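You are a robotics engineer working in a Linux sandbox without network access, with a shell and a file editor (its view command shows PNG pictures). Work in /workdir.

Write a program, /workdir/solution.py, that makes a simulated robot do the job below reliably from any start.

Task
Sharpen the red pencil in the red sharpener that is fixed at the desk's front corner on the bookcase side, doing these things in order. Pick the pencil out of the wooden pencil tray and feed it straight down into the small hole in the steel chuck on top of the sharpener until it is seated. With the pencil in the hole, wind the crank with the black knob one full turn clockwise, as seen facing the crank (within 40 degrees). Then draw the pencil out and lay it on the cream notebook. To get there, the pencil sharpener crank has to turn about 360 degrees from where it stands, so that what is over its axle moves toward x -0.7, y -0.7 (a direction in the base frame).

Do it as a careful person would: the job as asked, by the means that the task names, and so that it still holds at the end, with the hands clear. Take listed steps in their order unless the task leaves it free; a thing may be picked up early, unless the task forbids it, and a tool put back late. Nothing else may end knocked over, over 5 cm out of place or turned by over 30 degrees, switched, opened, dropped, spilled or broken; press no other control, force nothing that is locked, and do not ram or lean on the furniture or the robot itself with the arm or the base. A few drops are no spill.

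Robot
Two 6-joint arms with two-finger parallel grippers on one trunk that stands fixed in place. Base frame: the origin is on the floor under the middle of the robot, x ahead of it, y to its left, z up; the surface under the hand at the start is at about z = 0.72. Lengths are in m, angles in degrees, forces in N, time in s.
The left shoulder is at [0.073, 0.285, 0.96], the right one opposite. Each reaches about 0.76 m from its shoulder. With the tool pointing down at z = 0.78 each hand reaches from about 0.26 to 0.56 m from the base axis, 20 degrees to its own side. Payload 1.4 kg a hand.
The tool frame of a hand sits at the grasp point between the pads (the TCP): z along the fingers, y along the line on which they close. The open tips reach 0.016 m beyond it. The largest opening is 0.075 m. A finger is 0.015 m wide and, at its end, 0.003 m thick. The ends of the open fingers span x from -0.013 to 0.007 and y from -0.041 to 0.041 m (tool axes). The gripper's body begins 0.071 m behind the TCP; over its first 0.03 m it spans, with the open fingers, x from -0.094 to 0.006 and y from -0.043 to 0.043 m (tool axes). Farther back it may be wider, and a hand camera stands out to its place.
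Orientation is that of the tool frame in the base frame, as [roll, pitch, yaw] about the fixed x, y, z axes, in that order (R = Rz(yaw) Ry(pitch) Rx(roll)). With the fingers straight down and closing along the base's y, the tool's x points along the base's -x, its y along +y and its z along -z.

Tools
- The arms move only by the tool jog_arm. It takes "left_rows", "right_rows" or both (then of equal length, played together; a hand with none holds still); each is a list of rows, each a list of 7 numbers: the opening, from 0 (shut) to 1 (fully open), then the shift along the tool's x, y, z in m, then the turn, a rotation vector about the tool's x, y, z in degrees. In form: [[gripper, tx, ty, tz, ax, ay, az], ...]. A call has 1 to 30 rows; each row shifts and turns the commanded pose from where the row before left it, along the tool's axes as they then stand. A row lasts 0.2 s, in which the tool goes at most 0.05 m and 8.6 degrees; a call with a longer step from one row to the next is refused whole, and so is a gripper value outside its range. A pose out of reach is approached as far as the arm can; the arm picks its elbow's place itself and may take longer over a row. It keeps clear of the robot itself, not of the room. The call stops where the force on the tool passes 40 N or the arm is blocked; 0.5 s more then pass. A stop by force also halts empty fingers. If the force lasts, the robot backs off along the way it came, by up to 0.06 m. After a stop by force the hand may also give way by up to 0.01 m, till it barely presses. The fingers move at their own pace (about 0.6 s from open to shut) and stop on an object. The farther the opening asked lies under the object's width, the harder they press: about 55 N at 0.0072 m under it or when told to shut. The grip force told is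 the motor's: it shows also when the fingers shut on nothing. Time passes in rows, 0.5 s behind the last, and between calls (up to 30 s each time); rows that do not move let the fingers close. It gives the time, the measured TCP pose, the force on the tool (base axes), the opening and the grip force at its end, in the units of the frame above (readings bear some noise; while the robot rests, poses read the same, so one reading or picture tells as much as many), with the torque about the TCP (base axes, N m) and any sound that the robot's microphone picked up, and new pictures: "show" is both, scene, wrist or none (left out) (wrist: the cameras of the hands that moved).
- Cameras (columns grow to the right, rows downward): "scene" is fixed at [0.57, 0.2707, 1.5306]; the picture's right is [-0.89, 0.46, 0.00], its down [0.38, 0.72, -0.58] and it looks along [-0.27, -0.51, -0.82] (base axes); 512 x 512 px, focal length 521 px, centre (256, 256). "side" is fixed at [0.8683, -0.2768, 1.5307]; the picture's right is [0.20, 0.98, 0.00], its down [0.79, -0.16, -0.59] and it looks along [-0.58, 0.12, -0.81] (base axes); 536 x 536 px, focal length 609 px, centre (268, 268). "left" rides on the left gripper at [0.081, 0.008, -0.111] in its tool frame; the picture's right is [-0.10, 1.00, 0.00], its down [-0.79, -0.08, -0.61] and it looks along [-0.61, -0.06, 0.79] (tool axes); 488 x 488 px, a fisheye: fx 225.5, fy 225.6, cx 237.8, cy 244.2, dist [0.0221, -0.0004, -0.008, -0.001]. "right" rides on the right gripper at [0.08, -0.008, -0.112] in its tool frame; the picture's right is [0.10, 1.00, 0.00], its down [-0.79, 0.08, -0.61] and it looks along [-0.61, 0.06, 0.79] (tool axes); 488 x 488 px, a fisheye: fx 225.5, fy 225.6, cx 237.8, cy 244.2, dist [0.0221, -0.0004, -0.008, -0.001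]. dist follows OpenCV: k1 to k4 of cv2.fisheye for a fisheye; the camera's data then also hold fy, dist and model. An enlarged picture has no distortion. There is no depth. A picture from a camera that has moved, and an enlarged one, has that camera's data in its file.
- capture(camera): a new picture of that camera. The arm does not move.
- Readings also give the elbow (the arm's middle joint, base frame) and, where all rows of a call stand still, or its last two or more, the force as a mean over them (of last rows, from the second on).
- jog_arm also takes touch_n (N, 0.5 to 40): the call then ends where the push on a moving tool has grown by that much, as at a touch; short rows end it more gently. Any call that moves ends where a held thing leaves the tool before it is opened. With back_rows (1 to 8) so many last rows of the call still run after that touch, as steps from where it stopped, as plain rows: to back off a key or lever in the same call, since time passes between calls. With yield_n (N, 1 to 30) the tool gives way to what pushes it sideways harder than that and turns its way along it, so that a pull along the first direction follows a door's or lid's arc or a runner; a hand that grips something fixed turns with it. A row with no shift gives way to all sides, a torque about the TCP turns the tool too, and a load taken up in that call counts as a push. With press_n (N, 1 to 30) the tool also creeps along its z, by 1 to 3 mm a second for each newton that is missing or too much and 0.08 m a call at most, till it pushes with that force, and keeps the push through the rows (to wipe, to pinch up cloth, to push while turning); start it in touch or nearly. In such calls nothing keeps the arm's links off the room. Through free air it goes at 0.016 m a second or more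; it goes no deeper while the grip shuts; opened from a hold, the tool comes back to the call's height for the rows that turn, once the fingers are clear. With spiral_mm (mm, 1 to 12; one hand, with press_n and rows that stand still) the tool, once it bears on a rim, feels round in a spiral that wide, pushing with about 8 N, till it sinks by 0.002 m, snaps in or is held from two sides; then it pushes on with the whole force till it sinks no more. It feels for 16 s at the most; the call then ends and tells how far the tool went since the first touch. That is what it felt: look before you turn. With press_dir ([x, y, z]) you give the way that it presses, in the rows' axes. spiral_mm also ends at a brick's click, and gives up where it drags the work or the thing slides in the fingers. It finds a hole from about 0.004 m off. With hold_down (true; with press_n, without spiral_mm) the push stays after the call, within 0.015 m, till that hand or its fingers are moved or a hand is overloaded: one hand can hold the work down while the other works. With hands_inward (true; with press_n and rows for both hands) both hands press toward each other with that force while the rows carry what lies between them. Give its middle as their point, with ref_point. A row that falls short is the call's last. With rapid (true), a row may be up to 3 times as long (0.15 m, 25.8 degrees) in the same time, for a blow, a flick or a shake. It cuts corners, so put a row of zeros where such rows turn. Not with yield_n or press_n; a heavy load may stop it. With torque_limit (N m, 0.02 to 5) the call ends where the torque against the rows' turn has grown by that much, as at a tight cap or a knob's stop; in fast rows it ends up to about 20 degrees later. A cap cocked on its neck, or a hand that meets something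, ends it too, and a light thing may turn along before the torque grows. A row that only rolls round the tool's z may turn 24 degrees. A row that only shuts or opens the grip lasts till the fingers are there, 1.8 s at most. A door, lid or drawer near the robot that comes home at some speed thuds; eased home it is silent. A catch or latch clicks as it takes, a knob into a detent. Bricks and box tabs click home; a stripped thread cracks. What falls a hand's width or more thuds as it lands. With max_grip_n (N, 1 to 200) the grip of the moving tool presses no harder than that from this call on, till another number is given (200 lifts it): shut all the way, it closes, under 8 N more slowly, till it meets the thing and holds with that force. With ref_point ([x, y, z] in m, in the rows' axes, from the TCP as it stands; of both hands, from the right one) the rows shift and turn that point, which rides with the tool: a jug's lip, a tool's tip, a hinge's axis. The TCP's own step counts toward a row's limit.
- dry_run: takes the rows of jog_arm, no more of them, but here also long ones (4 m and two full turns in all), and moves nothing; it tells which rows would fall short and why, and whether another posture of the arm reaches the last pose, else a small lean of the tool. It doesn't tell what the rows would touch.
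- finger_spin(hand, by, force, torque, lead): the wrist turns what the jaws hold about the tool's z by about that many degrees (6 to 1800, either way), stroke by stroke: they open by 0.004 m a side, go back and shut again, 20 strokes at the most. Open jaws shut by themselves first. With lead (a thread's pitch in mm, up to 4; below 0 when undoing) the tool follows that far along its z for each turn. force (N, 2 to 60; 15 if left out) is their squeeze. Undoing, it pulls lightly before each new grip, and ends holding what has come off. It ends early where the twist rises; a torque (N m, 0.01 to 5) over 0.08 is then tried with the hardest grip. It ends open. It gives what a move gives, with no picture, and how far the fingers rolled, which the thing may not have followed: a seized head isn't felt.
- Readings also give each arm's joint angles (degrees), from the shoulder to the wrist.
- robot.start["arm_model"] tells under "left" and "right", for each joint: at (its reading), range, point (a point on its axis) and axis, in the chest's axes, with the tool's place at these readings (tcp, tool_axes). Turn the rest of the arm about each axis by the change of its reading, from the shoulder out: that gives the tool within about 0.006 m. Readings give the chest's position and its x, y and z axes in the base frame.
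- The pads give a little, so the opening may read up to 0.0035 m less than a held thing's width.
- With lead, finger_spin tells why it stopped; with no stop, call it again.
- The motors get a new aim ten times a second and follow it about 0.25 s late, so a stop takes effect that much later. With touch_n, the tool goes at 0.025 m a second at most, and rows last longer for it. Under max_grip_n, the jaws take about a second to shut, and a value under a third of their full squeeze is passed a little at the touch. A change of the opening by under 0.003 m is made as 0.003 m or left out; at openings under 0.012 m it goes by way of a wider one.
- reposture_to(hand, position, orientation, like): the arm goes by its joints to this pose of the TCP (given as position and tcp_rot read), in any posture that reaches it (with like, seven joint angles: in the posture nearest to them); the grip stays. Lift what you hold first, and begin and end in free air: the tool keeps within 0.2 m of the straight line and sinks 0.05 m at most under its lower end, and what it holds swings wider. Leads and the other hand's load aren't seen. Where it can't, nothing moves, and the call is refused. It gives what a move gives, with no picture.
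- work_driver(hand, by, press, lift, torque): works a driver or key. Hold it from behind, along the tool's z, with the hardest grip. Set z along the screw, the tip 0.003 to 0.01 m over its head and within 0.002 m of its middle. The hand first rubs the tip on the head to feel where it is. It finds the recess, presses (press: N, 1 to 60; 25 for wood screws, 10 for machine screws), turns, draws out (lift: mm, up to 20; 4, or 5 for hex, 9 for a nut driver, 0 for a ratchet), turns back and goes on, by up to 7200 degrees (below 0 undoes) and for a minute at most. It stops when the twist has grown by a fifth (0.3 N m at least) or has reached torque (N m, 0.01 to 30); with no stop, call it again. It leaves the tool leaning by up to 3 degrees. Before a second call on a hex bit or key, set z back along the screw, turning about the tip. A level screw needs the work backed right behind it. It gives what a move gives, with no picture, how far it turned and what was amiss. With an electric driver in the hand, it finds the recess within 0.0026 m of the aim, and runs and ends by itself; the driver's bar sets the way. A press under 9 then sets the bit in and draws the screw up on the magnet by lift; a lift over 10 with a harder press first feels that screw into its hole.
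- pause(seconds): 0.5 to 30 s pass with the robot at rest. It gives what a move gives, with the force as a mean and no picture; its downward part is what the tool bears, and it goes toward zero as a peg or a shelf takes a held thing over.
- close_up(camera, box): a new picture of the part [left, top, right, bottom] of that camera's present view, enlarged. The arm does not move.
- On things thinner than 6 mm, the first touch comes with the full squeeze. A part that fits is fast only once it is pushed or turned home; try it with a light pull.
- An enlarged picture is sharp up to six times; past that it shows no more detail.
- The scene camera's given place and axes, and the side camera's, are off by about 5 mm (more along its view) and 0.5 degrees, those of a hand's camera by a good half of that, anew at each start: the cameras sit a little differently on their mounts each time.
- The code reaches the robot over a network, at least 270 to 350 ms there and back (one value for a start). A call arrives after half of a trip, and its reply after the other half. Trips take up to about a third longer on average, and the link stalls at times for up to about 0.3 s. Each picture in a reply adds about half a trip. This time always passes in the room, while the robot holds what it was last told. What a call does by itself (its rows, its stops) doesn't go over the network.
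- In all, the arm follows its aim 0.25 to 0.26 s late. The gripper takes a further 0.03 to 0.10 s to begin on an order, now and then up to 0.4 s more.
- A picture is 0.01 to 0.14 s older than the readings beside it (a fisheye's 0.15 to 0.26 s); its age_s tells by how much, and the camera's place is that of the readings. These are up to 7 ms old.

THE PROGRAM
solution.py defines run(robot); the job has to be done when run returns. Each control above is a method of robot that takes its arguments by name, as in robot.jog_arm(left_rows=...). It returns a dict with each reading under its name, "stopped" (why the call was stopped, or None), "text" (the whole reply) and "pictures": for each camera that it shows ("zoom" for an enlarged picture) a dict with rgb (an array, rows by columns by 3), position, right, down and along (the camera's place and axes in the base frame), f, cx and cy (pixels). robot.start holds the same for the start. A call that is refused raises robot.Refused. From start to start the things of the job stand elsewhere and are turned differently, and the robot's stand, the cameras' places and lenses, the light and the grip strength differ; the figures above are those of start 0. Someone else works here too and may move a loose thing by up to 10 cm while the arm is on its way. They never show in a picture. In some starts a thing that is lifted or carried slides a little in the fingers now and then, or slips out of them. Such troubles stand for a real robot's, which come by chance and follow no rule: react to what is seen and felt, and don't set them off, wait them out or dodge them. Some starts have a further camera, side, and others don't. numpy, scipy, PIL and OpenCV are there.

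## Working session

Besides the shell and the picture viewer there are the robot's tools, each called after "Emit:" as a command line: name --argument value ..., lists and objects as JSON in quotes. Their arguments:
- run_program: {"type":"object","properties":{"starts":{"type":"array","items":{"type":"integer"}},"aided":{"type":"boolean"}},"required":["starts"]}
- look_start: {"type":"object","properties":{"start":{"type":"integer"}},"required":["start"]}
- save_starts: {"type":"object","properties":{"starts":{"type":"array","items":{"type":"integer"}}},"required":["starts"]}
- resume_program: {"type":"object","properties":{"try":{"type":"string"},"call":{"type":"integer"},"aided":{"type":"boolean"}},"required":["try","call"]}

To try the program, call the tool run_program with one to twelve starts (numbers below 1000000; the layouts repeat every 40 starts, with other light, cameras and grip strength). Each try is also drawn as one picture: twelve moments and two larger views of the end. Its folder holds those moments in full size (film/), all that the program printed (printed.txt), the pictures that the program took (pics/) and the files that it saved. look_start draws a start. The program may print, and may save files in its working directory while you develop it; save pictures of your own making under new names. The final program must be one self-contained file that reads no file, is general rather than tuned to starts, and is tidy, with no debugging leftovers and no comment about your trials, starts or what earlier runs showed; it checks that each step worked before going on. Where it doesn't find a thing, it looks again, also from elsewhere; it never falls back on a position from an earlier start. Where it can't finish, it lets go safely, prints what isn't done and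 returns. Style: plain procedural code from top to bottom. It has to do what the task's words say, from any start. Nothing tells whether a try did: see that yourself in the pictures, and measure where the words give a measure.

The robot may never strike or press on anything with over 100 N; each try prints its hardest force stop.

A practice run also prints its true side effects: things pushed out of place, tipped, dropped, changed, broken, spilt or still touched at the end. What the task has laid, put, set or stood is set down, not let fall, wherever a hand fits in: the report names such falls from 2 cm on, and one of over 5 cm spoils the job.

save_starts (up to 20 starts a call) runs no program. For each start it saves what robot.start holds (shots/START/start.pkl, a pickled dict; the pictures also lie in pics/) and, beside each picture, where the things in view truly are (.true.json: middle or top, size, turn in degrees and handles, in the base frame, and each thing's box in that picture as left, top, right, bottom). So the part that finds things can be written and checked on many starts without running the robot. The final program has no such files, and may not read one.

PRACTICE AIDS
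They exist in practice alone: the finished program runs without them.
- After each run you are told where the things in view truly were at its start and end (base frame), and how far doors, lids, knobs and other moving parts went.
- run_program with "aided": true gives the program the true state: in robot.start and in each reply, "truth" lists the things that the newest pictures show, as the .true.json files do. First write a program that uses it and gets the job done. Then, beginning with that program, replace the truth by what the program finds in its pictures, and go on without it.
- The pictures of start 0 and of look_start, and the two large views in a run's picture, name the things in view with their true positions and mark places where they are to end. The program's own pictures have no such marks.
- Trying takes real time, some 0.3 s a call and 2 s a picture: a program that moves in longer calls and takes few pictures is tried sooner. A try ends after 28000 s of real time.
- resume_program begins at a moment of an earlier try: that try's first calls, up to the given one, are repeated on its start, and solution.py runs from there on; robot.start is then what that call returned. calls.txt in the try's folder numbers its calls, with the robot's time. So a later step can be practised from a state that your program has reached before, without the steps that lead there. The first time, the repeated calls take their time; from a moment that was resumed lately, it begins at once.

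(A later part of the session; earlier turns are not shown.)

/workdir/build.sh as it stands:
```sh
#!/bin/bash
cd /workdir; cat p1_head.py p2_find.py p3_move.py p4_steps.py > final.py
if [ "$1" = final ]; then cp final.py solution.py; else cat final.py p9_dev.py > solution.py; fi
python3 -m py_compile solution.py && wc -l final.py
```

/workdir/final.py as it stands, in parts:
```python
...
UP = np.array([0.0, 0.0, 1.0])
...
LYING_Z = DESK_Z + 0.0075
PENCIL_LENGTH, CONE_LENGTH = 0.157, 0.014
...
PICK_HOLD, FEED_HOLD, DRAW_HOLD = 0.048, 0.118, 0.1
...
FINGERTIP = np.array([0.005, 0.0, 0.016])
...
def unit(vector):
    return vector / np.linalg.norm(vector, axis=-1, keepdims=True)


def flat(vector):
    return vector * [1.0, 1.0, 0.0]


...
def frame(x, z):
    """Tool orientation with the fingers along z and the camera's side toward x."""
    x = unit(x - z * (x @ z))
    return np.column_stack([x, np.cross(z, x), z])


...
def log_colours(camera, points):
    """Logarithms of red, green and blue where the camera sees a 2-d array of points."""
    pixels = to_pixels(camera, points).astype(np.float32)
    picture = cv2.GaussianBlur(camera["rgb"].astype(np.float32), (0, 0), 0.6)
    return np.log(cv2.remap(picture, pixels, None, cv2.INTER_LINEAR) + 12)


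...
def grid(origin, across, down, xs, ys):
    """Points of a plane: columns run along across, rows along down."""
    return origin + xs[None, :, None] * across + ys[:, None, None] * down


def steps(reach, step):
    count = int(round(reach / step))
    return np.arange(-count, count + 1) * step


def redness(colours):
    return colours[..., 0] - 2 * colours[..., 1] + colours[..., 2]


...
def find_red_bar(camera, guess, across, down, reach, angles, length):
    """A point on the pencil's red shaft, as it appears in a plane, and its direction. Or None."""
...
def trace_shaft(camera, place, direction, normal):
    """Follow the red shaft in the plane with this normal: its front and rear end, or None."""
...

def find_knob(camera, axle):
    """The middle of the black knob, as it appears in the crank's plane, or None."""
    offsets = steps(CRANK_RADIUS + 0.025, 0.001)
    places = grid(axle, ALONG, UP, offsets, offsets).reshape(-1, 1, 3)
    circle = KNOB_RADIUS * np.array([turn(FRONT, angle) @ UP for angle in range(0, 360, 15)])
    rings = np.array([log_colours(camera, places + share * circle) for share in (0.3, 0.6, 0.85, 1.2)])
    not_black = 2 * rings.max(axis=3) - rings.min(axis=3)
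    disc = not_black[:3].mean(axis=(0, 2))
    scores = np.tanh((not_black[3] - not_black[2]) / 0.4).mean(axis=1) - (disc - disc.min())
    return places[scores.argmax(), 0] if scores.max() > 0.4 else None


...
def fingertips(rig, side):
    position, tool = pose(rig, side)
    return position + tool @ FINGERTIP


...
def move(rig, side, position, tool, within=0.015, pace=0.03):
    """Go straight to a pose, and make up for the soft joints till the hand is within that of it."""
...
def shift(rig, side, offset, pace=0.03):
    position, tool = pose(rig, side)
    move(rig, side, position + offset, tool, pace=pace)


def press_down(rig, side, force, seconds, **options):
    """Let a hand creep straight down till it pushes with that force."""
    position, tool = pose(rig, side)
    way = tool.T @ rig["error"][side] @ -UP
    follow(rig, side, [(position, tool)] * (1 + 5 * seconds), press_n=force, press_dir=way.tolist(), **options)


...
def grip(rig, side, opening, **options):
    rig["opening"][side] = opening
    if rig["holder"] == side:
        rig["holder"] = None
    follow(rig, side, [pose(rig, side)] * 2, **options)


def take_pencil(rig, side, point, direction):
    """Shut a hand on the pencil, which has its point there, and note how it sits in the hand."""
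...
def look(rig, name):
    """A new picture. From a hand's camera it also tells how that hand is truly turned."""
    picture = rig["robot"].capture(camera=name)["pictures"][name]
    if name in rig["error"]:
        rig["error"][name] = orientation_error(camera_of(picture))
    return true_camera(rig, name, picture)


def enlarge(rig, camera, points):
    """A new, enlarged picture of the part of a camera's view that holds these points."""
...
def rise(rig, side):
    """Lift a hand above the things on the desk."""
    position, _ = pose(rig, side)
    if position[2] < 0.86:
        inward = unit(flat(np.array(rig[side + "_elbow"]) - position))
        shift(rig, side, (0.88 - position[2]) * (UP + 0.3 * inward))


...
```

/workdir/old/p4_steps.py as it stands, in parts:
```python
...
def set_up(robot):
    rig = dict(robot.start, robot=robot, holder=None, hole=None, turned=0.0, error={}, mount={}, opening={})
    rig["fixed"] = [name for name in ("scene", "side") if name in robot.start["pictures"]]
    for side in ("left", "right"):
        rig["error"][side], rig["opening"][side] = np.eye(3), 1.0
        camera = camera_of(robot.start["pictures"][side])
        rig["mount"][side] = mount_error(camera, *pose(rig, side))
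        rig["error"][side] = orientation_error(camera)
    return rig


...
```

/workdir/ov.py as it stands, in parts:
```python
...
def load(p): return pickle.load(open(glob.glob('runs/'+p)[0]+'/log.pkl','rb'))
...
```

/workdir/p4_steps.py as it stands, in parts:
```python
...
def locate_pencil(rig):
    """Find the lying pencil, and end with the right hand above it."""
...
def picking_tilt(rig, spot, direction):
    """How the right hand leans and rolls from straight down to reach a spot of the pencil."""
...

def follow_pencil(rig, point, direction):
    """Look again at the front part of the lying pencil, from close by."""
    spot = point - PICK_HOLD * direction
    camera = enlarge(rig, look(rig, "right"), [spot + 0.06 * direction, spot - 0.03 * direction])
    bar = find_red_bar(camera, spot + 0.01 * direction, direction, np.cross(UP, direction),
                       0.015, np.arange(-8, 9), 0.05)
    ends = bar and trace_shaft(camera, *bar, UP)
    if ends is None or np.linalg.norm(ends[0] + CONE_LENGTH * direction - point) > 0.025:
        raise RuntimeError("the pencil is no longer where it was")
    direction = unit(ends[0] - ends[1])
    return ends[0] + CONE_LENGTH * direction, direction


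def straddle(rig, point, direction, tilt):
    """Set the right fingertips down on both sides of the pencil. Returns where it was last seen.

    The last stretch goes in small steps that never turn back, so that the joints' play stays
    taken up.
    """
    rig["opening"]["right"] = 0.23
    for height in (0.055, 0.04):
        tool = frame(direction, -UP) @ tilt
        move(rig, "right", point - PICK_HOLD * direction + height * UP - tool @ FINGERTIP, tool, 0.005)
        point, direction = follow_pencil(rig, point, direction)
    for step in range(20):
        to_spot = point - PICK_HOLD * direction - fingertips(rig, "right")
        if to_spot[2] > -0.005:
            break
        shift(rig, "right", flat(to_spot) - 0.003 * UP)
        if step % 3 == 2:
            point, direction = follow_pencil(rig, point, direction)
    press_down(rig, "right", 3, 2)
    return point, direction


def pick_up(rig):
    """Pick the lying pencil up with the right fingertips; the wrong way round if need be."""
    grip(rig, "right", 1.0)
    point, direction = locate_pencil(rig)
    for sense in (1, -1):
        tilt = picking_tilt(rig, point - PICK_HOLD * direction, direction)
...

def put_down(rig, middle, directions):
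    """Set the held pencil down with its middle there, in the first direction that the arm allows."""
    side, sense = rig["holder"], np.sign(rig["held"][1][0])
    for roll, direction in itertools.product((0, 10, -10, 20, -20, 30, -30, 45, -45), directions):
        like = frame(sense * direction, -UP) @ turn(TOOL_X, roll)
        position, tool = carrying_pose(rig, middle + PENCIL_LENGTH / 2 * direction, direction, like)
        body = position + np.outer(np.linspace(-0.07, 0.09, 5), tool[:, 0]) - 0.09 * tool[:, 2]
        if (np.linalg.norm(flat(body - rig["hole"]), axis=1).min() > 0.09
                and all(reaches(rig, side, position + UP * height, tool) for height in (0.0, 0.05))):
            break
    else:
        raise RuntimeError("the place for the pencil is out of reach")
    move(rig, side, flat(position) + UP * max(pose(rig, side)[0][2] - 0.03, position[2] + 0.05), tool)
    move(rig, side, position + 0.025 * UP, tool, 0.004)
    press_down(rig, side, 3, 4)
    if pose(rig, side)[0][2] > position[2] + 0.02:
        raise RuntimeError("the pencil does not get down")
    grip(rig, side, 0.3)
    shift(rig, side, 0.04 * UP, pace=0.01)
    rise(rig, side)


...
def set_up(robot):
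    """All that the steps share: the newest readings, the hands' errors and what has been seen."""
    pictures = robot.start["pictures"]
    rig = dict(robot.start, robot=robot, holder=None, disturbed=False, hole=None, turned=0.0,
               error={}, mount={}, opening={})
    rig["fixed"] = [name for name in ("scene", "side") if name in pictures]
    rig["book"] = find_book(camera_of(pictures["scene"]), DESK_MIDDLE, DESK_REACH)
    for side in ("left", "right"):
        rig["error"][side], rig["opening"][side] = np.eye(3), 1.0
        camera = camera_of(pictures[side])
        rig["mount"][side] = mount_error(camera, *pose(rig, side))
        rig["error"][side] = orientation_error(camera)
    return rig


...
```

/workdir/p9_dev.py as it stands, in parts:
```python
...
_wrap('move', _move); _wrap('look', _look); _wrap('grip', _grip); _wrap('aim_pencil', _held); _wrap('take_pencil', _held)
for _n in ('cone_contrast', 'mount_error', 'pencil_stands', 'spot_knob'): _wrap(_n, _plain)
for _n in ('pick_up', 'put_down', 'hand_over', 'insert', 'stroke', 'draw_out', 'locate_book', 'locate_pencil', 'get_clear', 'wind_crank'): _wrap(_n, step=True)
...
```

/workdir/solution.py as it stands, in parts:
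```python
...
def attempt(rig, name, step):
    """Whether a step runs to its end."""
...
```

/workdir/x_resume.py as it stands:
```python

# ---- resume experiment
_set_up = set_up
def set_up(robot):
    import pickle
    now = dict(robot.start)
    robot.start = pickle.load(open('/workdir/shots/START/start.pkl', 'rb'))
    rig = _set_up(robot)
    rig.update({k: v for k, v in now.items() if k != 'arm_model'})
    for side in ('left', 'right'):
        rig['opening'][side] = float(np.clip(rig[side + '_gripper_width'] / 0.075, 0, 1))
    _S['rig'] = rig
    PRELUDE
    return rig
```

View /workdir/v/a.png

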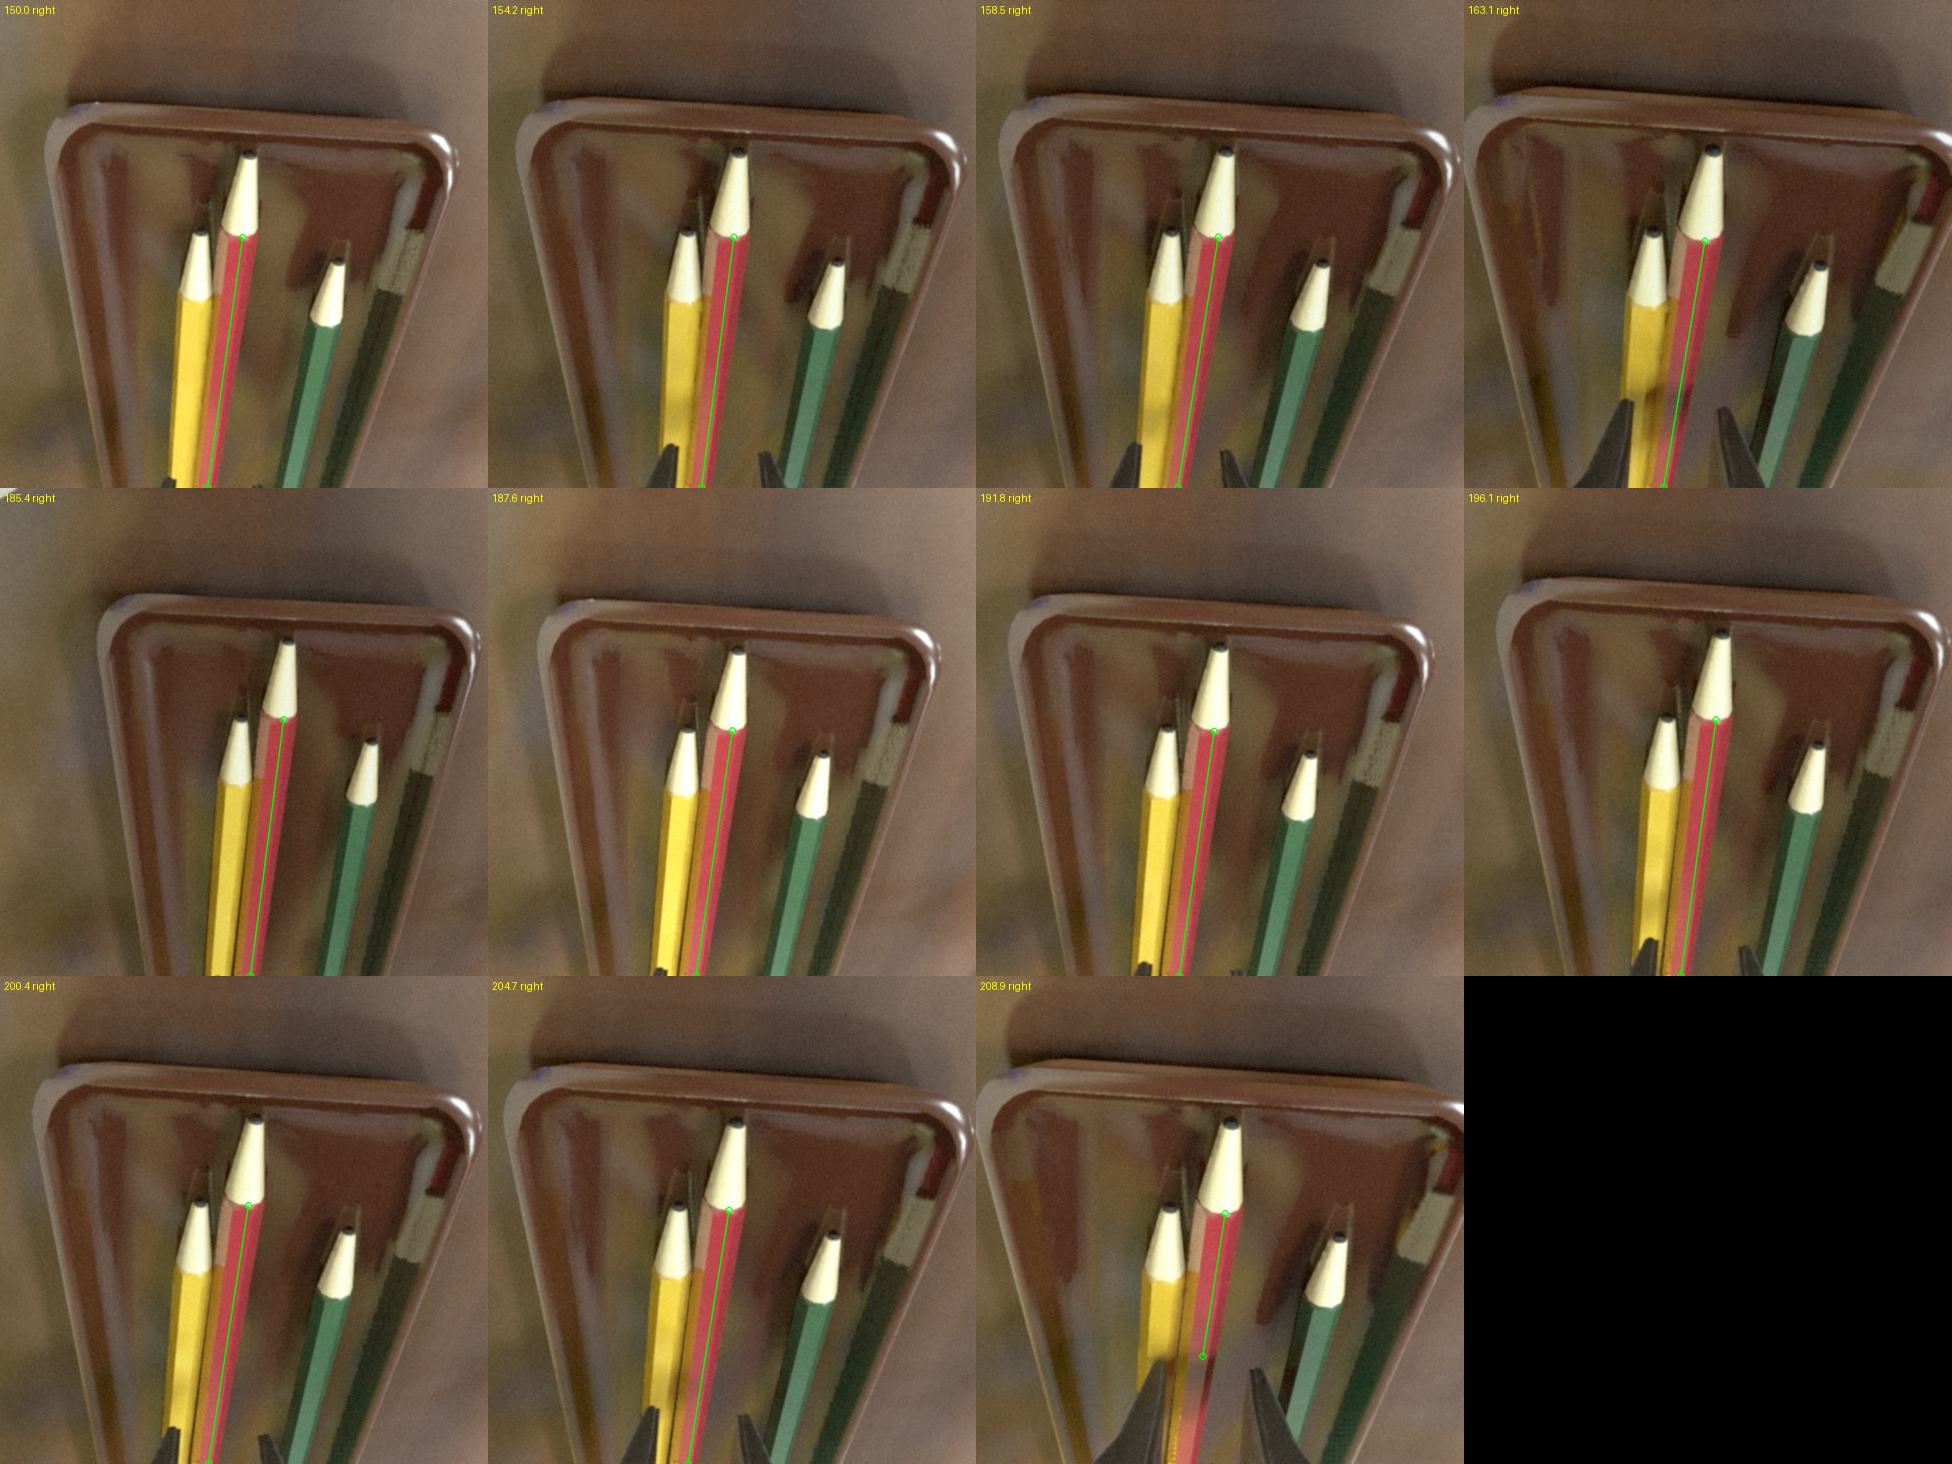

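```bash
cd /workdir && python3 - <<'E'
s=open('p4_steps.py').read()
a=s.index('def follow_pencil('); b=s.index('def put_down(')
s=s[:a]+'''def follow_pencil(rig, point, direction):
    """Look again at the front part of the lying pencil, from close by."""
    spot = point - PICK_HOLD * direction
    camera = enlarge(rig, look(rig, "right"), [spot + 0.06 * direction, spot - 0.03 * direction])
    bar = find_red_bar(camera, spot + 0.01 * direction, direction, np.cross(UP, direction),
                       0.015, np.arange(-8, 9), 0.05)
    ends = bar and trace_shaft(camera, *bar, UP)
    if ends is None or np.linalg.norm(ends[0] + CONE_LENGTH * direction - point) > 0.025:
        raise RuntimeError("the pencil is no longer where it was")
    direction = unit(ends[0] - ends[1])
    return ends[0] + CONE_LENGTH * direction, direction, camera


def hover(rig, point, direction, tilt):
    """Bring the right fingertips over the pencil. Returns what follow_pencil sees from there."""
    for height in (0.045, 0.04):
        tool = frame(direction, -UP) @ tilt
        move(rig, "right", point - PICK_HOLD * direction + height * UP - tool @ FINGERTIP, tool, 0.005)
        point, direction, camera = follow_pencil(rig, point, direction)
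    return point, direction, camera


def touch_down(rig, point, direction, aside):
    """Lower the right hand till it touches down that far beside the pencil's axis.

    It goes in small steps that never turn back, so that the joints' play stays taken up.
    Returns the pencil's point and direction as last seen.
    """
    for step in range(22):
        to_spot = point - PICK_HOLD * direction + aside * np.cross(UP, direction) - fingertips(rig, "right")
        if to_spot[2] > -0.005:
            break
        shift(rig, "right", 0.5 * flat(to_spot) - 0.0025 * UP)
        if step % 3 == 2 and to_spot[2] < -0.012:
            point, direction, _ = follow_pencil(rig, point, direction)
    press_down(rig, "right", 3, 2)
    return point, direction


def pick_up(rig):
    """Pick the lying pencil up with the right fingertips; the wrong way round if need be."""
    grip(rig, "right", 1.0)
    point, direction = locate_pencil(rig)
    for sense in (1, -1):
        tilt = picking_tilt(rig, point - PICK_HOLD * direction, direction)
        if tilt is not None:
            break
        point, direction = point - (PENCIL_LENGTH + CONE_LENGTH) * direction, -direction
    else:
        raise RuntimeError("the pencil is out of reach")
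    for _ in range(4):
        rig["opening"]["right"] = 0.23
        point, direction, camera = hover(rig, point, direction, tilt)
        neighbour = find_neighbour(camera, point - PICK_HOLD * direction, direction)
        if neighbour is None:
            break
        rig["opening"]["right"] = 0.0
        touch_down(rig, point, direction, neighbour / 2)
        rig["opening"]["right"] = 0.2
        press_down(rig, "right", 3, 1)
        shift(rig, "right", 0.03 * UP, pace=0.01)
    point, direction = touch_down(rig, point, direction, 0.0)
    tips = fingertips(rig, "right")
    to_point = (point - tips) @ direction - (PENCIL_LENGTH + CONE_LENGTH) * (sense < 0)
    take_pencil(rig, "right", tips + 0.003 * UP + to_point * direction, sense * direction)
    shift(rig, "right", 0.04 * UP, pace=0.01)
    rise(rig, "right")


'''+s[b:]
s=s.replace('holder=None, disturbed=False, hole=None, turned=0.0,\n               error={}','holder=None, hole=None, turned=0.0, error={}')
open('p4_steps.py','w').write(s)
s=open('p2_find.py').read()
s=s.replace('''def find_knob(''','''def find_neighbour(camera, spot, direction):
    """How far aside a yellow or green pencil lies, if one is close by this spot of the red one."""
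    offsets = steps(0.016, 0.001)
    points = grid(spot, direction, np.cross(UP, direction), steps(0.006, 0.001), offsets)
    red = np.convolve(redness(log_colours(camera, points)).mean(axis=1), np.ones(5) / 5, "valid")
    return offsets[2 + red.argmin()] if red.min() < -0.4 else None


def find_knob(''')
open('p2_find.py','w').write(s)
s=open('p9_dev.py').read()
s=s.replace("for _n in ('cone_contrast',","for _n in ('find_neighbour', 'cone_contrast',")
open('p9_dev.py','w').write(s)
E
cat > t13.py <<'E'
import ov,glob,numpy as np
from final import *
np.set_printoptions(precision=2,suppress=True,linewidth=250)
for d in sorted(glob.glob('runs/01[278]_*')+glob.glob('runs/020_*')):
    L=ov.load(d[5:]);n=0
    for name,t,a,r,T in L:
        if name=='trace_shaft' and r is not None and a[0]['name']=='right' and abs(r[0][2]-LYING_Z)<1e-4 and np.linalg.norm(r[0]-r[1])<0.11 and a[0]['position'][2]>0.88:
            dr=unit(r[0]-r[1]);spot=r[0]-(PICK_HOLD-CONE_LENGTH)*dr
            offsets = steps(0.024, 0.001)
            points = grid(spot, dr, np.cross(UP, dr), steps(0.006, 0.001), offsets)
            red = np.convolve(redness(log_colours(a[0], points)).mean(axis=1), np.ones(5) / 5, "valid")
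            print(d[5:],t,find_neighbour(a[0],spot,dr),red[::2]);n+=1
            if n>=(4 if 'start17' in d else 1):break
E
./build.sh; python3 t13.py
```

```text
998 final.py
```

```bash
cd /workdir && sed -i 's/\[2\]>0.88/[2]>0.80/' t13.py && python3 t13.py
```

```text
012_start0 13.1 None [-0.71 -0.66 -0.52 -0.28 -0.09 -0.05 -0.03 -0.04  0.07  0.59  1.08  1.14  1.05  0.56  0.11 -0.01  0.05  0.09  0.05 -0.27 -0.56 -0.63 -0.64]
012_start2 12.0 None [-0.74 -0.67 -0.54 -0.34 -0.16 -0.09 -0.01  0.04  0.2   0.65  1.07  1.07  1.02  0.6   0.18 -0.02 -0.02 -0.03 -0.09 -0.39 -0.64 -0.73 -0.73]
012_start3 11.4 None [-0.61 -0.61 -0.56 -0.37 -0.21 -0.1  -0.04  0.02  0.16  0.6   0.96  0.96  0.94  0.57  0.17 -0.01 -0.05 -0.1  -0.25 -0.48 -0.59 -0.52 -0.59]
012_start4 11.8 None [-0.7  -0.74 -0.66 -0.46 -0.31 -0.22 -0.15 -0.08  0.08  0.57  1.    1.04  0.92  0.37 -0.18 -0.32 -0.28 -0.26 -0.35 -0.49 -0.52 -0.39 -0.52]
017_start10 11.2 None [-0.64 -0.7  -0.64 -0.45 -0.32 -0.21 -0.14 -0.07  0.1   0.59  1.02  1.06  0.9   0.36 -0.17 -0.29 -0.26 -0.26 -0.37 -0.64 -0.82 -0.77 -0.69]
017_start5 11.0 None [-0.77 -0.71 -0.59 -0.39 -0.24 -0.19 -0.13 -0.06  0.11  0.6   1.04  1.06  0.98  0.4  -0.15 -0.35 -0.29 -0.24 -0.26 -0.42 -0.5  -0.47 -0.45]
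017_start6 11.3 None [-0.68 -0.65 -0.55 -0.35 -0.18 -0.13 -0.06 -0.    0.15  0.65  1.1   1.14  1.05  0.52 -0.02 -0.23 -0.21 -0.2  -0.25 -0.5  -0.7  -0.75 -0.73]
017_start7 9.8 None [-0.7  -0.73 -0.65 -0.46 -0.3  -0.21 -0.14 -0.08  0.07  0.57  1.01  1.05  0.93  0.37 -0.16 -0.33 -0.3  -0.29 -0.38 -0.62 -0.76 -0.7  -0.71]
017_start8 10.7 None [-0.65 -0.76 -0.7  -0.43 -0.18 -0.03  0.03  0.07  0.18  0.64  1.07  1.11  0.98  0.5   0.06 -0.01  0.06  0.08 -0.08 -0.41 -0.66 -0.61 -0.65]
017_start9 11.0 None [-0.63 -0.67 -0.59 -0.37 -0.22 -0.11 -0.04  0.01  0.17  0.63  1.05  1.07  1.    0.59  0.19  0.04  0.03  0.   -0.16 -0.48 -0.7  -0.66 -0.67]
018_start11 11.8 None [-0.67 -0.69 -0.6  -0.4  -0.24 -0.17 -0.1  -0.03  0.12  0.63  1.08  1.14  0.99  0.4  -0.17 -0.3  -0.24 -0.2  -0.29 -0.58 -0.8  -0.78 -0.75]
018_start12 10.8 None [-0.76 -0.7  -0.58 -0.39 -0.24 -0.2  -0.12 -0.05  0.13  0.62  1.06  1.09  0.99  0.43 -0.11 -0.32 -0.28 -0.25 -0.27 -0.51 -0.74 -0.81 -0.78]
018_start13 13.7 None [-0.75 -0.72 -0.59 -0.41 -0.24 -0.2  -0.19 -0.22 -0.1   0.47  1.01  1.06  0.97  0.4  -0.15 -0.35 -0.29 -0.24 -0.23 -0.46 -0.63 -0.65 -0.6 ]
018_start14 9.6 None [-0.66 -0.66 -0.57 -0.35 -0.19 -0.08 -0.01  0.04  0.2   0.65  1.08  1.12  1.05  0.63  0.24  0.1   0.11  0.1  -0.05 -0.44 -0.76 -0.75 -0.75]
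018_start15 10.9 None [-0.74 -0.69 -0.56 -0.38 -0.22 -0.17 -0.1  -0.03  0.15  0.65  1.09  1.11  1.02  0.46 -0.09 -0.3  -0.24 -0.19 -0.19 -0.45 -0.7  -0.79 -0.71]
018_start16 10.4 None [-0.7  -0.71 -0.62 -0.4  -0.25 -0.15 -0.08 -0.02  0.14  0.61  1.05  1.1   1.    0.56  0.13 -0.03 -0.04 -0.07 -0.23 -0.52 -0.72 -0.68 -0.73]
018_start17 11.7 None [-0.77 -0.77 -0.67 -0.47 -0.33 -0.25 -0.18 -0.1   0.06  0.55  0.99  1.03  0.92  0.37 -0.17 -0.36 -0.32 -0.3  -0.38 -0.66 -0.82 -0.78 -0.77]
018_start17 18.3 None [-0.59 -0.5  -0.44 -0.35 -0.33 -0.34 -0.27 -0.15  0.05  0.51  0.86  0.84  0.79  0.31 -0.2  -0.39 -0.36 -0.35 -0.39 -0.64 -0.88 -0.98 -0.99]
018_start17 27.4 0.014 [-0.57 -0.45 -0.35 -0.25 -0.21 -0.19 -0.14 -0.06  0.1   0.52  0.85  0.82  0.82  0.4  -0.07 -0.32 -0.35 -0.37 -0.4  -0.64 -0.87 -0.98 -0.98]
018_start17 51.2 0.013000000000000001 [-0.3  -0.12 -0.04  0.03  0.07  0.09  0.12  0.12  0.12  0.45  0.83  1.05  0.56  0.1  -0.22 -0.37 -0.64 -0.84 -0.8  -0.85 -0.6  -0.34 -0.2 ]
018_start18 11.9 None [-0.76 -0.7  -0.57 -0.34 -0.16 -0.08 -0.01  0.04  0.21  0.66  1.08  1.09  1.03  0.59  0.19  0.06  0.13  0.16  0.14 -0.19 -0.44 -0.49 -0.52]
020_start17 138.3 0.01 [-0.82 -0.7  -0.47 -0.25 -0.14 -0.05  0.01  0.01  0.01  0.36  0.79  1.06  0.56 -0.23 -0.9  -0.97 -0.98 -0.84 -0.62 -0.38 -0.34 -0.25 -0.1 ]
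020_start17 141.5 0.01 [-0.8  -0.66 -0.45 -0.27 -0.21 -0.14 -0.1  -0.1  -0.11  0.28  0.74  1.07  0.55 -0.24 -0.91 -0.97 -0.97 -0.84 -0.63 -0.39 -0.33 -0.25 -0.14]
020_start17 145.7 0.01 [-0.8  -0.65 -0.44 -0.26 -0.19 -0.12 -0.08 -0.08 -0.11  0.28  0.74  1.07  0.52 -0.28 -0.92 -0.96 -0.98 -0.83 -0.62 -0.36 -0.28 -0.23 -0.14]
020_start17 150.0 0.01 [-0.78 -0.64 -0.43 -0.25 -0.17 -0.09 -0.06 -0.09 -0.13  0.24  0.72  1.07  0.51 -0.3  -0.93 -0.96 -0.97 -0.81 -0.58 -0.32 -0.25 -0.19 -0.11]
```

```bash
cd /workdir && sed -i 's/if red.min() < -0.4 else None/if red.min() < -0.52 else None/' p2_find.py && cat > x_pick.py <<'E'

def _run(robot):
    rig = set_up(robot)
    for _ in range(2):
        if attempt(rig, "pick", pick_up): break
        attempt(rig, "clear", get_clear)
    look(rig, "right")
E
./build.sh && sed -e 's/START/17/' -e 's/PRELUDE/get_clear(rig)/' x_resume.py >> solution.py && cat x_pick.py >> solution.py
```

```text
998 final.py
```

Emit:
resume_program --try "018_start17" --call 101

```text
start 17: the program ran to its end; ended at 257 s after 133 calls; force stops 0; side effects: pencil is still touched; pencil was dropped, not set down; pencil was let fall 6 cm into its place; picture: runs/021_start17/film.png
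truly, at the start (base frame, m): pencil middle [0.642, -0.271, 0.728], turned -135.0 degrees; sharpener hole top [0.587, 0.035, 0.802], turned -135.0 degrees; pencil sharpener crank middle [0.52, 0.067, 0.786], turned to 0.0 degrees (shut 0.0, open 360.0); stamp book middle [0.54, -0.157, 0.726], turned 129.0 degrees; music box lid middle [0.298, -0.468, 0.796], turned to -0.0 degrees (shut 0.0, open 100.0); alarm clock hour button middle [0.19, -0.552, 0.782], slid to -0.0 (shut 0.0, open 0.002); alarm clock minute button middle [0.162, -0.57, 0.782], slid to -0.0 (shut 0.0, open 0.002); music box crank middle [0.237, -0.427, 0.758], turned to 0.1 degrees (shut 0.0, open 360.0); alarm switch middle [0.128, -0.592, 0.787], slid to 0.0 (shut 0.0, open 0.016); music box middle [0.3, -0.47, 0.755], turned -135.0 degrees; alarm clock middle [0.152, -0.576, 0.75], turned -147.0 degrees; snake plant middle [0.29, -0.686, 0.97], turned 45.0 degrees; coin purse middle [0.343, -0.301, 0.733]; receipt drawer middle [0.196, -0.496, 0.626], slid to 0.0 (shut 0.0, open 0.296); desk calendar middle [0.556, -0.455, 0.785], turned -135.0 degrees; shavings drawer middle [0.575, 0.047, 0.74], slid to 0.0 (shut 0.0, open 0.051)
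truly, at the end (base frame, m): pencil middle [0.601, -0.284, 0.868], turned -52.0 degrees; sharpener hole top [0.587, 0.035, 0.802], turned -135.0 degrees; pencil sharpener crank middle [0.52, 0.067, 0.786], turned to 0.0 degrees (shut 0.0, open 360.0); stamp book middle [0.54, -0.157, 0.726], turned 129.0 degrees; pencil middle [0.619, -0.247, 0.728], turned 134.0 degrees; pencil tray middle [0.638, -0.269, 0.726], turned 44.0 degrees; pencil middle [0.654, -0.289, 0.728], turned -43.0 degrees; desk calendar middle [0.556, -0.455, 0.785], turned -135.0 degrees; guide book middle [0.795, -0.216, 0.815], turned -135.0 degrees; guide book middle [0.817, -0.195, 0.815], turned -135.0 degrees; coin purse middle [0.343, -0.301, 0.733]; letter drawer middle [0.508, -0.182, 0.624], slid to 0.0 (shut 0.0, open 0.296); guide book middle [0.838, -0.173, 0.815], turned -135.0 degrees; music box lid middle [0.298, -0.468, 0.796], turned to -0.0 degrees (shut 0.0, open 100.0); music box middle [0.3, -0.47, 0.755], turned -135.0 degrees; shavings drawer middle [0.575, 0.047, 0.74], slid to 0.0 (shut 0.0, open 0.051)
truly, parts that move: pencil sharpener crank turns from 0 (shut) to 360 (open) degrees: 0 at the start, 0 to 0 on the way, 0 at the end; music box lid turns from 0 (shut) to 100 (open) degrees: -0 at the start, -0 to -0 on the way, -0 at the end; alarm clock hour button slides from 0 (shut) to 2 (open) mm: -0 at the start, -0 to -0 on the way, -0 at the end; alarm clock minute button slides from 0 (shut) to 2 (open) mm: -0 at the start, -0 to -0 on the way, -0 at the end; music box crank turns from 0 (shut) to 360 (open) degrees: 0.1 at the start, 0.1 to 0.1 on the way, 0.1 at the end; alarm switch slides from 0 (shut) to 16 (open) mm: 0 at the start, 0 to 0 on the way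, 0 at the end; receipt drawer slides from 0 (shut) to 296 (open) mm: 0 at the start, 0 to 0 on the way, 0 at the end; shavings drawer slides from 0 (shut) to 51 (open) mm: 0 at the start, 0 to 0 on the way, 0 at the end
3316,0.7264] [-0.7517,-0.6595,0.]) in tool ([0.0506,-0.0001,-0.0048] [0.933,-0.008,-0.3598]) | 
 254.8    move right [0.6103,-0.2994,0.7801] err [-0.3  0.1  1.7] 0.1deg n 3 F [-3.2, 0.0, -2.0] w 0.0065 q [ -1  70  39  55  77 -40] 
 256.4    move right [0.5805,-0.2998,0.88] err [1.7 0.9 1.3] 0.3deg n 1 F [1.6, -0.5, -2.1] w 0.0065 q [ -1  56  44  64  77 -40] 
 256.4  look right E [ 0.   0.1 -2.7]
....................................................................................................................................................................................................................................................................................................................................................................................................................................................................................................................................................................................................................................................................................................................................................................................................................................................................................................................................................................................................................................................................................................................................................................................................................................................................................................................................................................................................................................................................................................................................................................................................................................................................................................................................................................................................................................................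................................................................................................................................................................................................................................................................................................................................
```

```bash
cd /workdir && grep -v "find_red_bar\|cone_c\| look \|trace_sh" runs/021_start17/printed.txt | cut -c1-150 | head -120; python3 ov.py 021_start17 135 400 trace_shaft
```

```text
 122.2  find_book None ([0.5327,-0.1553,0.732] [-0.7986,-0.6018,0.]) score 0.93 | 
 122.2  mount_error [-0.0068,0.0012,-0.0008] 
 122.2  mount_error [-0.0038,-0.0005,0.0023] 
 122.2  > get_clear
 123.9    grip right 0.23 0.0169 0.1 [-1.6, -1.2, 2.0]
 126.8    move right [0.6129,-0.3253,0.7801] err [-2.2  0.8 -1. ] 0.6deg n 3 F [-8.3, 0.9, -1.0] w 0.0169 q [ -5  67  48  50  69 -52] 
 126.8  > pick_up
 128.2    grip right 1.0 0.0749 0.1 [3.5, 0.4, -1.4]
 128.2    > locate_pencil
 131.7      move right [0.5817,-0.3246,0.88] err [2.6 1.1 1.5] 0.5deg n 2 F [8.0, 0.4, 0.1] w 0.0749 q [ -6  52  52  60  69 -52] 
 133.0      move right [0.561,-0.3438,0.89] err [-2.2 -0.5 -1.5] 0.7deg n 1 F [5.7, -0.9, -0.7] w 0.0749 q [ -6  51  51  66  75 -49] 
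 137.3    move right [0.6125,-0.3056,0.7892] err [ 3.5 -0.7  1.9] 0.6deg n 2 F [7.3, -0.6, 0.1] w 0.0169 q [ -2  73  31  61  76 -44] 
 140.4    move right [0.6106,-0.3042,0.7842] err [-0.6  0.4 -0.1] 0.2deg n 2 F [-3.5, -0.9, -1.9] w 0.0169 q [ -2  71  37  58  75 -44] 
 140.4    find_neighbour 0.007 
 142.6    move right [0.6121,-0.305,0.7816] err [2.9 0.7 9.9] 1.0deg n 1 F [-12.7, 0.8, 0.7] w 0.0 q [ -2  71  35  58  75 -44] 
 143.7    move right [0.6145,-0.3053,0.789] err [1.2 0.6 2.6] 0.3deg n 1 F [-5.6, 0.8, 0.6] w 0.0 q [ -2  71  36  58  75 -44] 
 145.0    move right [0.6148,-0.3055,0.7891] err [ 1.   0.6 -0.4] 0.0deg n 1 F [9.5, -1.4, -0.8] w 0.0 q [ -2  71  36  57  75 -44] 
 147.1    move right [0.6142,-0.3064,0.7862] err [-2.9  0.5 -6.3] 0.9deg n 1 F [3.7, 0.4, -0.3] w 0.0 q [ -2  71  38  56  75 -44] 
 148.2    move right [0.6121,-0.3069,0.7774] err [-0.1 -0.   2.3] 0.2deg n 1 F [8.0, 0.8, -0.2] w 0.0 q [ -2  71  38  56  75 -44] 
 149.3    move right [0.6124,-0.3074,0.7772] err [0.6 0.6 2.2] 0.2deg n 1 F [1.0, -0.1, -0.4] w 0.0 q [ -2  71  38  56  75 -44] 
 151.4    move right [0.6132,-0.3078,0.7769] err [ 0.6 -0.2  2.6] 0.3deg n 1 F [-3.9, 1.3, 0.4] w 0.0 q [ -2  71  38  56  75 -44] 
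 152.5    move right [0.6136,-0.3084,0.777] err [2.  0.5 1.6] 0.4deg n 1 F [1.7, -0.1, 0.7] w 0.0 q [ -2  71  39  55  75 -44] 
 153.6    move right [0.6144,-0.3084,0.7761] err [-1.1  0.2 -3. ] 0.4deg n 1 F [3.6, -0.2, 0.6] w 0.0 q [ -2  71  40  54  75 -44] 
 155.7    move right [0.6134,-0.3086,0.7706] err [ 0.5 -0.2  2.2] 0.2deg n 1 F [0.5, 1.2, 1.2] w 0.0 q [ -2  71  40  54  75 -44] 
 156.8    move right [0.6137,-0.3089,0.7703] err [-0.3 -0.4 -0.8] 0.1deg n 1 F [4.7, 0.5, 0.7] w 0.0 q [ -2  71  41  53  75 -44] 
 157.9    move right [0.6134,-0.3092,0.767] err [ 0.3 -0.6  2.1] 0.0deg n 1 F [-0.6, 0.4, 1.0] w 0.0 q [ -2  71  41  53  75 -45] 
 160.0    move right [0.6137,-0.3094,0.7666] err [-0.5 -0.2 -0.6] 0.0deg n 1 F [-2.1, 0.8, 1.5] w 0.0 q [ -2  71  42  52  75 -45] 
 161.0    move right [0.6135,-0.3093,0.7635] err [ 1.1 -0.3  2.7] 0.3deg n 1 F [-1.0, -0.5, 1.3] w 0.0 q [ -2  71  42  52  75 -45] 
 162.1    move right [0.6141,-0.3093,0.7637] err [ 0.6  0.1 -0.1] 0.1deg n 1 F [0.8, -0.2, 1.4] w 0.0 q [ -2  71  42  51  75 -45] 
 164.2    move right [0.614,-0.3091,0.7611] err [ 1.  -0.4  1.7] 0.1deg n 1 F [0.2, 0.9, 2.3] w 0.0 q [ -2  71  42  51  75 -45] 
 165.3    move right [0.6142,-0.3093,0.7603] err [-0.4 -0.1 -1.4] 0.1deg n 1 F [-0.7, -0.7, 1.8] w 0.0 q [ -2  71  43  50  75 -45] 
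 166.3    move right [0.6136,-0.3092,0.7564] err [0.7 0.1 0.7] 0.1deg n 1 F [0.4, -0.5, 1.1] w 0.0 q [ -2  71  43  50  75 -44] 
 168.5    move right [0.6139,-0.3085,0.7546] err [-1.1  0.2 -1.1] 0.1deg n 1 F [-0.1, 0.8, 2.3] w 0.0 q [ -2  71  44  49  75 -44] 
 169.5    move right [0.6132,-0.3081,0.751] err [ 0.  -0.8  1.1] 0.1deg n 1 F [-3.5, -0.2, 1.7] w 0.0 q [ -2  71  44  49  75 -44] 
 170.7    move right [0.6134,-0.3084,0.7496] err [-1.8  0.9 -1.5] 0.4deg n 1 F [3.2, 0.3, 1.8] w 0.0 q [ -2  72  44  49  75 -44] 
 173.5    press right (3 2) {} tcp [0.6152,-0.3081,0.7403] tip [0.6168,-0.3073,0.7236] F [-0.6, -0.6, 3.9] held 
 175.6    press right (3 1) {} tcp [0.6187,-0.3084,0.7399] tip [0.6205,-0.3077,0.7233] F [-0.2, -0.1, 5.2] held 
 178.8    move right [0.6187,-0.3084,0.7699] err [-4.6 -0.4 -4.4] 1.5deg n 2 F [-7.3, 0.4, -2.2] w 0.0151 q [ -2  71  42  52  75 -44] 
 181.4    move right [0.612,-0.3036,0.7892] err [-1.2  1.1 -2.5] 0.3deg n 2 F [5.4, -0.5, 0.9] w 0.018 q [ -1  75  29  63  77 -41] 
 184.8    move right [0.6025,-0.2935,0.7842] err [-1.   0.4 -1.6] 0.4deg n 2 F [8.3, 0.2, -2.6] w 0.018 q [  0  66  47  51  78 -35] 
 184.8    find_neighbour -0.012 
 186.9    move right [0.6007,-0.291,0.7801] err [ 0.9 -1.5  3.4] 0.2deg n 1 F [13.4, -1.6, -2.0] w 0.0 q [  0  66  47  51  78 -35] 
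 187.9    move right [0.6008,-0.2907,0.781] err [-0.1  0.6  0. ] 0.1deg n 1 F [0.3, 0.6, 0.3] w 0.0 q [  0  66  48  50  78 -35] 
 189.0    move right [0.6003,-0.2895,0.7785] err [ 1.3 -0.5  1.6] 0.3deg n 1 F [13.4, -0.4, -1.9] w 0.0 q [  0  66  48  50  78 -35] 
 191.1    move right [0.6009,-0.2893,0.7776] err [-0.9  0.  -0.8] 0.1deg n 1 F [7.6, -0.3, -0.1] w 0.0 q [  0  66  49  49  78 -35] 
 192.2    move right [0.6001,-0.289,0.7743] err [0.4 0.1 1.5] 0.1deg n 1 F [10.6, 0.2, -1.0] w 0.0 q [  0  66  50  48  78 -35] 
 193.3    move right [0.6003,-0.2888,0.7733] err [-0.1  0.6  0.6] 0.0deg n 1 F [6.0, 0.2, 0.0] w 0.0 q [  0  66  50  48  78 -35] 
 195.4    move right [0.6002,-0.2885,0.7714] err [0.7 0.3 1. ] 0.2deg n 1 F [6.0, -0.8, -0.6] w 0.0 q [  0  66  50  48  78 -35] 
 196.5    move right [0.6005,-0.2885,0.7699] err [-0.2 -0.2  0.7] 0.0deg n 1 F [4.9, -0.1, 0.6] w 0.0 q [  0  66  51  47  78 -35] 
 197.6    move right [0.6002,-0.2887,0.7681] err [0.  0.2 0.2] 0.1deg n 1 F [4.2, 0.0, -0.2] w 0.0 q [  0  66  51  46  78 -35] 
 199.7    move right [0.6001,-0.2887,0.7658] err [0.3 0.2 1.2] 0.2deg n 1 F [5.0, -0.1, 0.2] w 0.0 q [  0  66  52  46  78 -35] 
 200.8    move right [0.6002,-0.2887,0.7645] err [1.2 0.2 2.7] 0.3deg n 1 F [3.7, 0.0, 0.1] w 0.0 q [  0  66  52  46  78 -35] 
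 201.8    move right [0.6006,-0.2887,0.7647] err [ 0.4 -0.1 -0.1] 0.0deg n 1 F [1.9, -0.3, 0.5] w 0.0 q [  0  66  52  45  78 -35] 
 204.0    move right [0.6004,-0.2889,0.7621] err [0.5 0.3 1.2] 0.1deg n 1 F [9.1, -0.7, -1.8] w 0.0 q [  0  66  53  45  78 -35] 
 205.1    move right [0.6003,-0.2888,0.7608] err [1.3 0.3 1.4] 0.2deg n 1 F [6.7, -0.5, 0.1] w 0.0 q [  0  66  53  44  78 -35] 
 206.2    move right [0.6006,-0.2887,0.7597] err [-0.9  0.  -1.6] 0.2deg n 1 F [-3.3, 0.3, 1.0] w 0.0 q [  0  66  54  43  78 -35] 
 208.3    move right [0.5998,-0.2889,0.7556] err [-0.3 -0.3  1.5] 0.0deg n 1 F [2.8, 0.2, 0.6] w 0.0 q [  0  66  54  43  78 -35] 
 209.4    move right [0.5997,-0.2891,0.7546] err [0.1 0.1 2. ] 0.1deg n 1 F [-4.7, 0.6, 1.1] w 0.0 q [  0  66  54  43  78 -35] 
 210.4    move right [0.5998,-0.289,0.7541] err [2.1 1.1 2.6] 0.6deg n 1 F [6.6, -0.7, 0.1] w 0.0 q [  0  66  54  42  78 -35] 
 212.5    move right [0.6007,-0.2886,0.7542] err [-1.5 -0.8 -2.8] 0.3deg n 1 F [1.8, -0.7, 0.4] w 0.0 q [  0  66  55  42  78 -35] 
 213.5    move right [0.5994,-0.2893,0.7489] err [-1.1 -0.1  0.1] 0.4deg n 1 F [-4.8, 0.2, 1.6] w 0.0 q [  0  66  55  42  78 -35] 
 216.4    press right (3 2) {} tcp [0.6004,-0.2892,0.7399] tip [0.6014,-0.2887,0.7232] F [-8.3, 0.2, 5.7] held 
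 218.5    press right (3 1) {} tcp [0.6037,-0.2892,0.74] tip [0.6049,-0.2887,0.7233] F [-2.3, -0.6, 5.8] held 
 221.7    move right [0.6037,-0.2892,0.77] err [-2.1 -0.4 -2.4] 0.4deg n 2 F [9.4, 0.3, -1.8] w 0.0151 q [  0  64  54  44  78 -35] 
 225.5    move right [0.6033,-0.2938,0.7892] err [-0.3 -0.9  1.1] 0.2deg n 3 F [-13.1, 0.9, 0.4] w 0.018 q [  0  65  47  51  78 -35] 
 227.7    move right [0.6084,-0.303,0.7842] err [-1.2 -1.8 -2. ] 0.5deg n 1 F [4.4, 1.3, 0.4] w 0.018 q [ -1  70  38  57  77 -40] 
 227.7    find_neighbour None 
 229.9    move right [0.6074,-0.3037,0.7797] err [ 0.4 -0.8  2. ] 0.2deg n 1 F [-1.4, 0.1, 1.0] w 0.018 q [ -2  70  38  57  77 -40] 
 231.0    move right [0.6077,-0.3036,0.7792] err [ 0.5 -0.6  1.4] 0.2deg n 1 F [1.3, -0.7, 1.9] w 0.018 q [ -1  70  39  56  77 -40] 
 232.0    move right [0.6079,-0.3035,0.7781] err [ 0.9 -0.2  0.8] 0.0deg n 1 F [-0.3, 0.6, 1.3] w 0.018 q [ -1  71  39  56  77 -40] 
 234.2    move right [0.6084,-0.3026,0.7764] err [ 0.4 -0.3  0.1] 0.2deg n 1 F [3.9, -0.2, 1.3] w 0.018 q [ -1  71  39  55  77 -40] 
 235.3    move right [0.6084,-0.3022,0.774] err [ 0.7 -0.7  1.1] 0.1deg n 1 F [-0.3, -0.1, 2.6] w 0.018 q [ -1  71  40  55  77 -40] 
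 236.3    move right [0.6085,-0.3022,0.7726] err [-2.5  0.  -5. ] 0.5deg n 1 F [-5.2, -0.7, 1.5] w 0.018 q [ -1  71  41  54  77 -40] 
 238.6    move right [0.607,-0.3012,0.7651] err [-0.4 -0.2  0.9] 0.2deg n 1 F [-9.6, 0.8, 1.5] w 0.018 q [ -1  71  41  54  77 -40] 
 239.7    move right [0.6073,-0.3008,0.7635] err [-0.8 -0.4  0.7] 0.1deg n 1 F [-4.3, -0.7, 1.7] w 0.018 q [ -1  71  41  54  77 -40] 
 240.8    move right [0.6073,-0.3007,0.7617] err [-0.5  0.5 -1.6] 0.2deg n 1 F [-0.4, -0.9, 0.1] w 0.018 q [ -1  72  40  54  77 -40] 
 242.9    move right [0.6076,-0.3001,0.7576] err [-0.3  0.4  0.1] 0.0deg n 1 F [-7.2, 0.8, 0.4] w 0.018 q [ -1  72  40  54  77 -40] 
 243.9    move right [0.6079,-0.2999,0.7552] err [0.7 0.2 0.8] 0.1deg n 1 F [-6.8, -0.7, 0.6] w 0.018 q [ -1  73  40  53  77 -40] 
 245.0    move right [0.6085,-0.2999,0.7535] err [ 1.9 -0.   1.3] 0.4deg n 1 F [1.5, -0.7, 2.1] w 0.018 q [ -1  73  39  53  77 -40] 
 246.0    move right [0.6093,-0.3,0.7523] err [1.2 0.3 0.7] 0.1deg n 1 F [3.0, -0.9, 0.9] w 0.018 q [ -1  73  40  52  77 -40] 
 247.1    move right [0.6094,-0.2999,0.7505] err [-3.7  0.3 -6.2] 0.8deg n 1 F [1.8, 1.1, 1.1] w 0.018 q [ -1  73  42  51  77 -40] 
 250.0    press right (3 2) {} tcp [0.6095,-0.2997,0.7401] tip [0.6104,-0.2992,0.7234] F [-5.6, -1.0, 6.1] held 
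 251.2    grip right 0 0.0065 57.1 [-5.8, -0.2, 4.9]
 251.2    take_pencil None held ([0.5734,-0.3316,0.7264] [-0.7517,-0.6595,0.]) in tool ([0.0506,-0.0001,-0.0048] [0.933,-0.008,-0.3598]) | 
 254.8    move right [0.6103,-0.2994,0.7801] err [-0.3  0.1  1.7] 0.1deg n 3 F [-3.2, 0.0, -2.0] w 0.0065 q [ -1  70  39  55  77 -40] 
 256.4    move right [0.5805,-0.2998,0.88] err [1.7 0.9 1.3] 0.3deg n 1 F [1.6, -0.5, -2.1] w 0.0065 q [ -1  56  44  64  77 -40] 
......................................................................................................................................................
21
```

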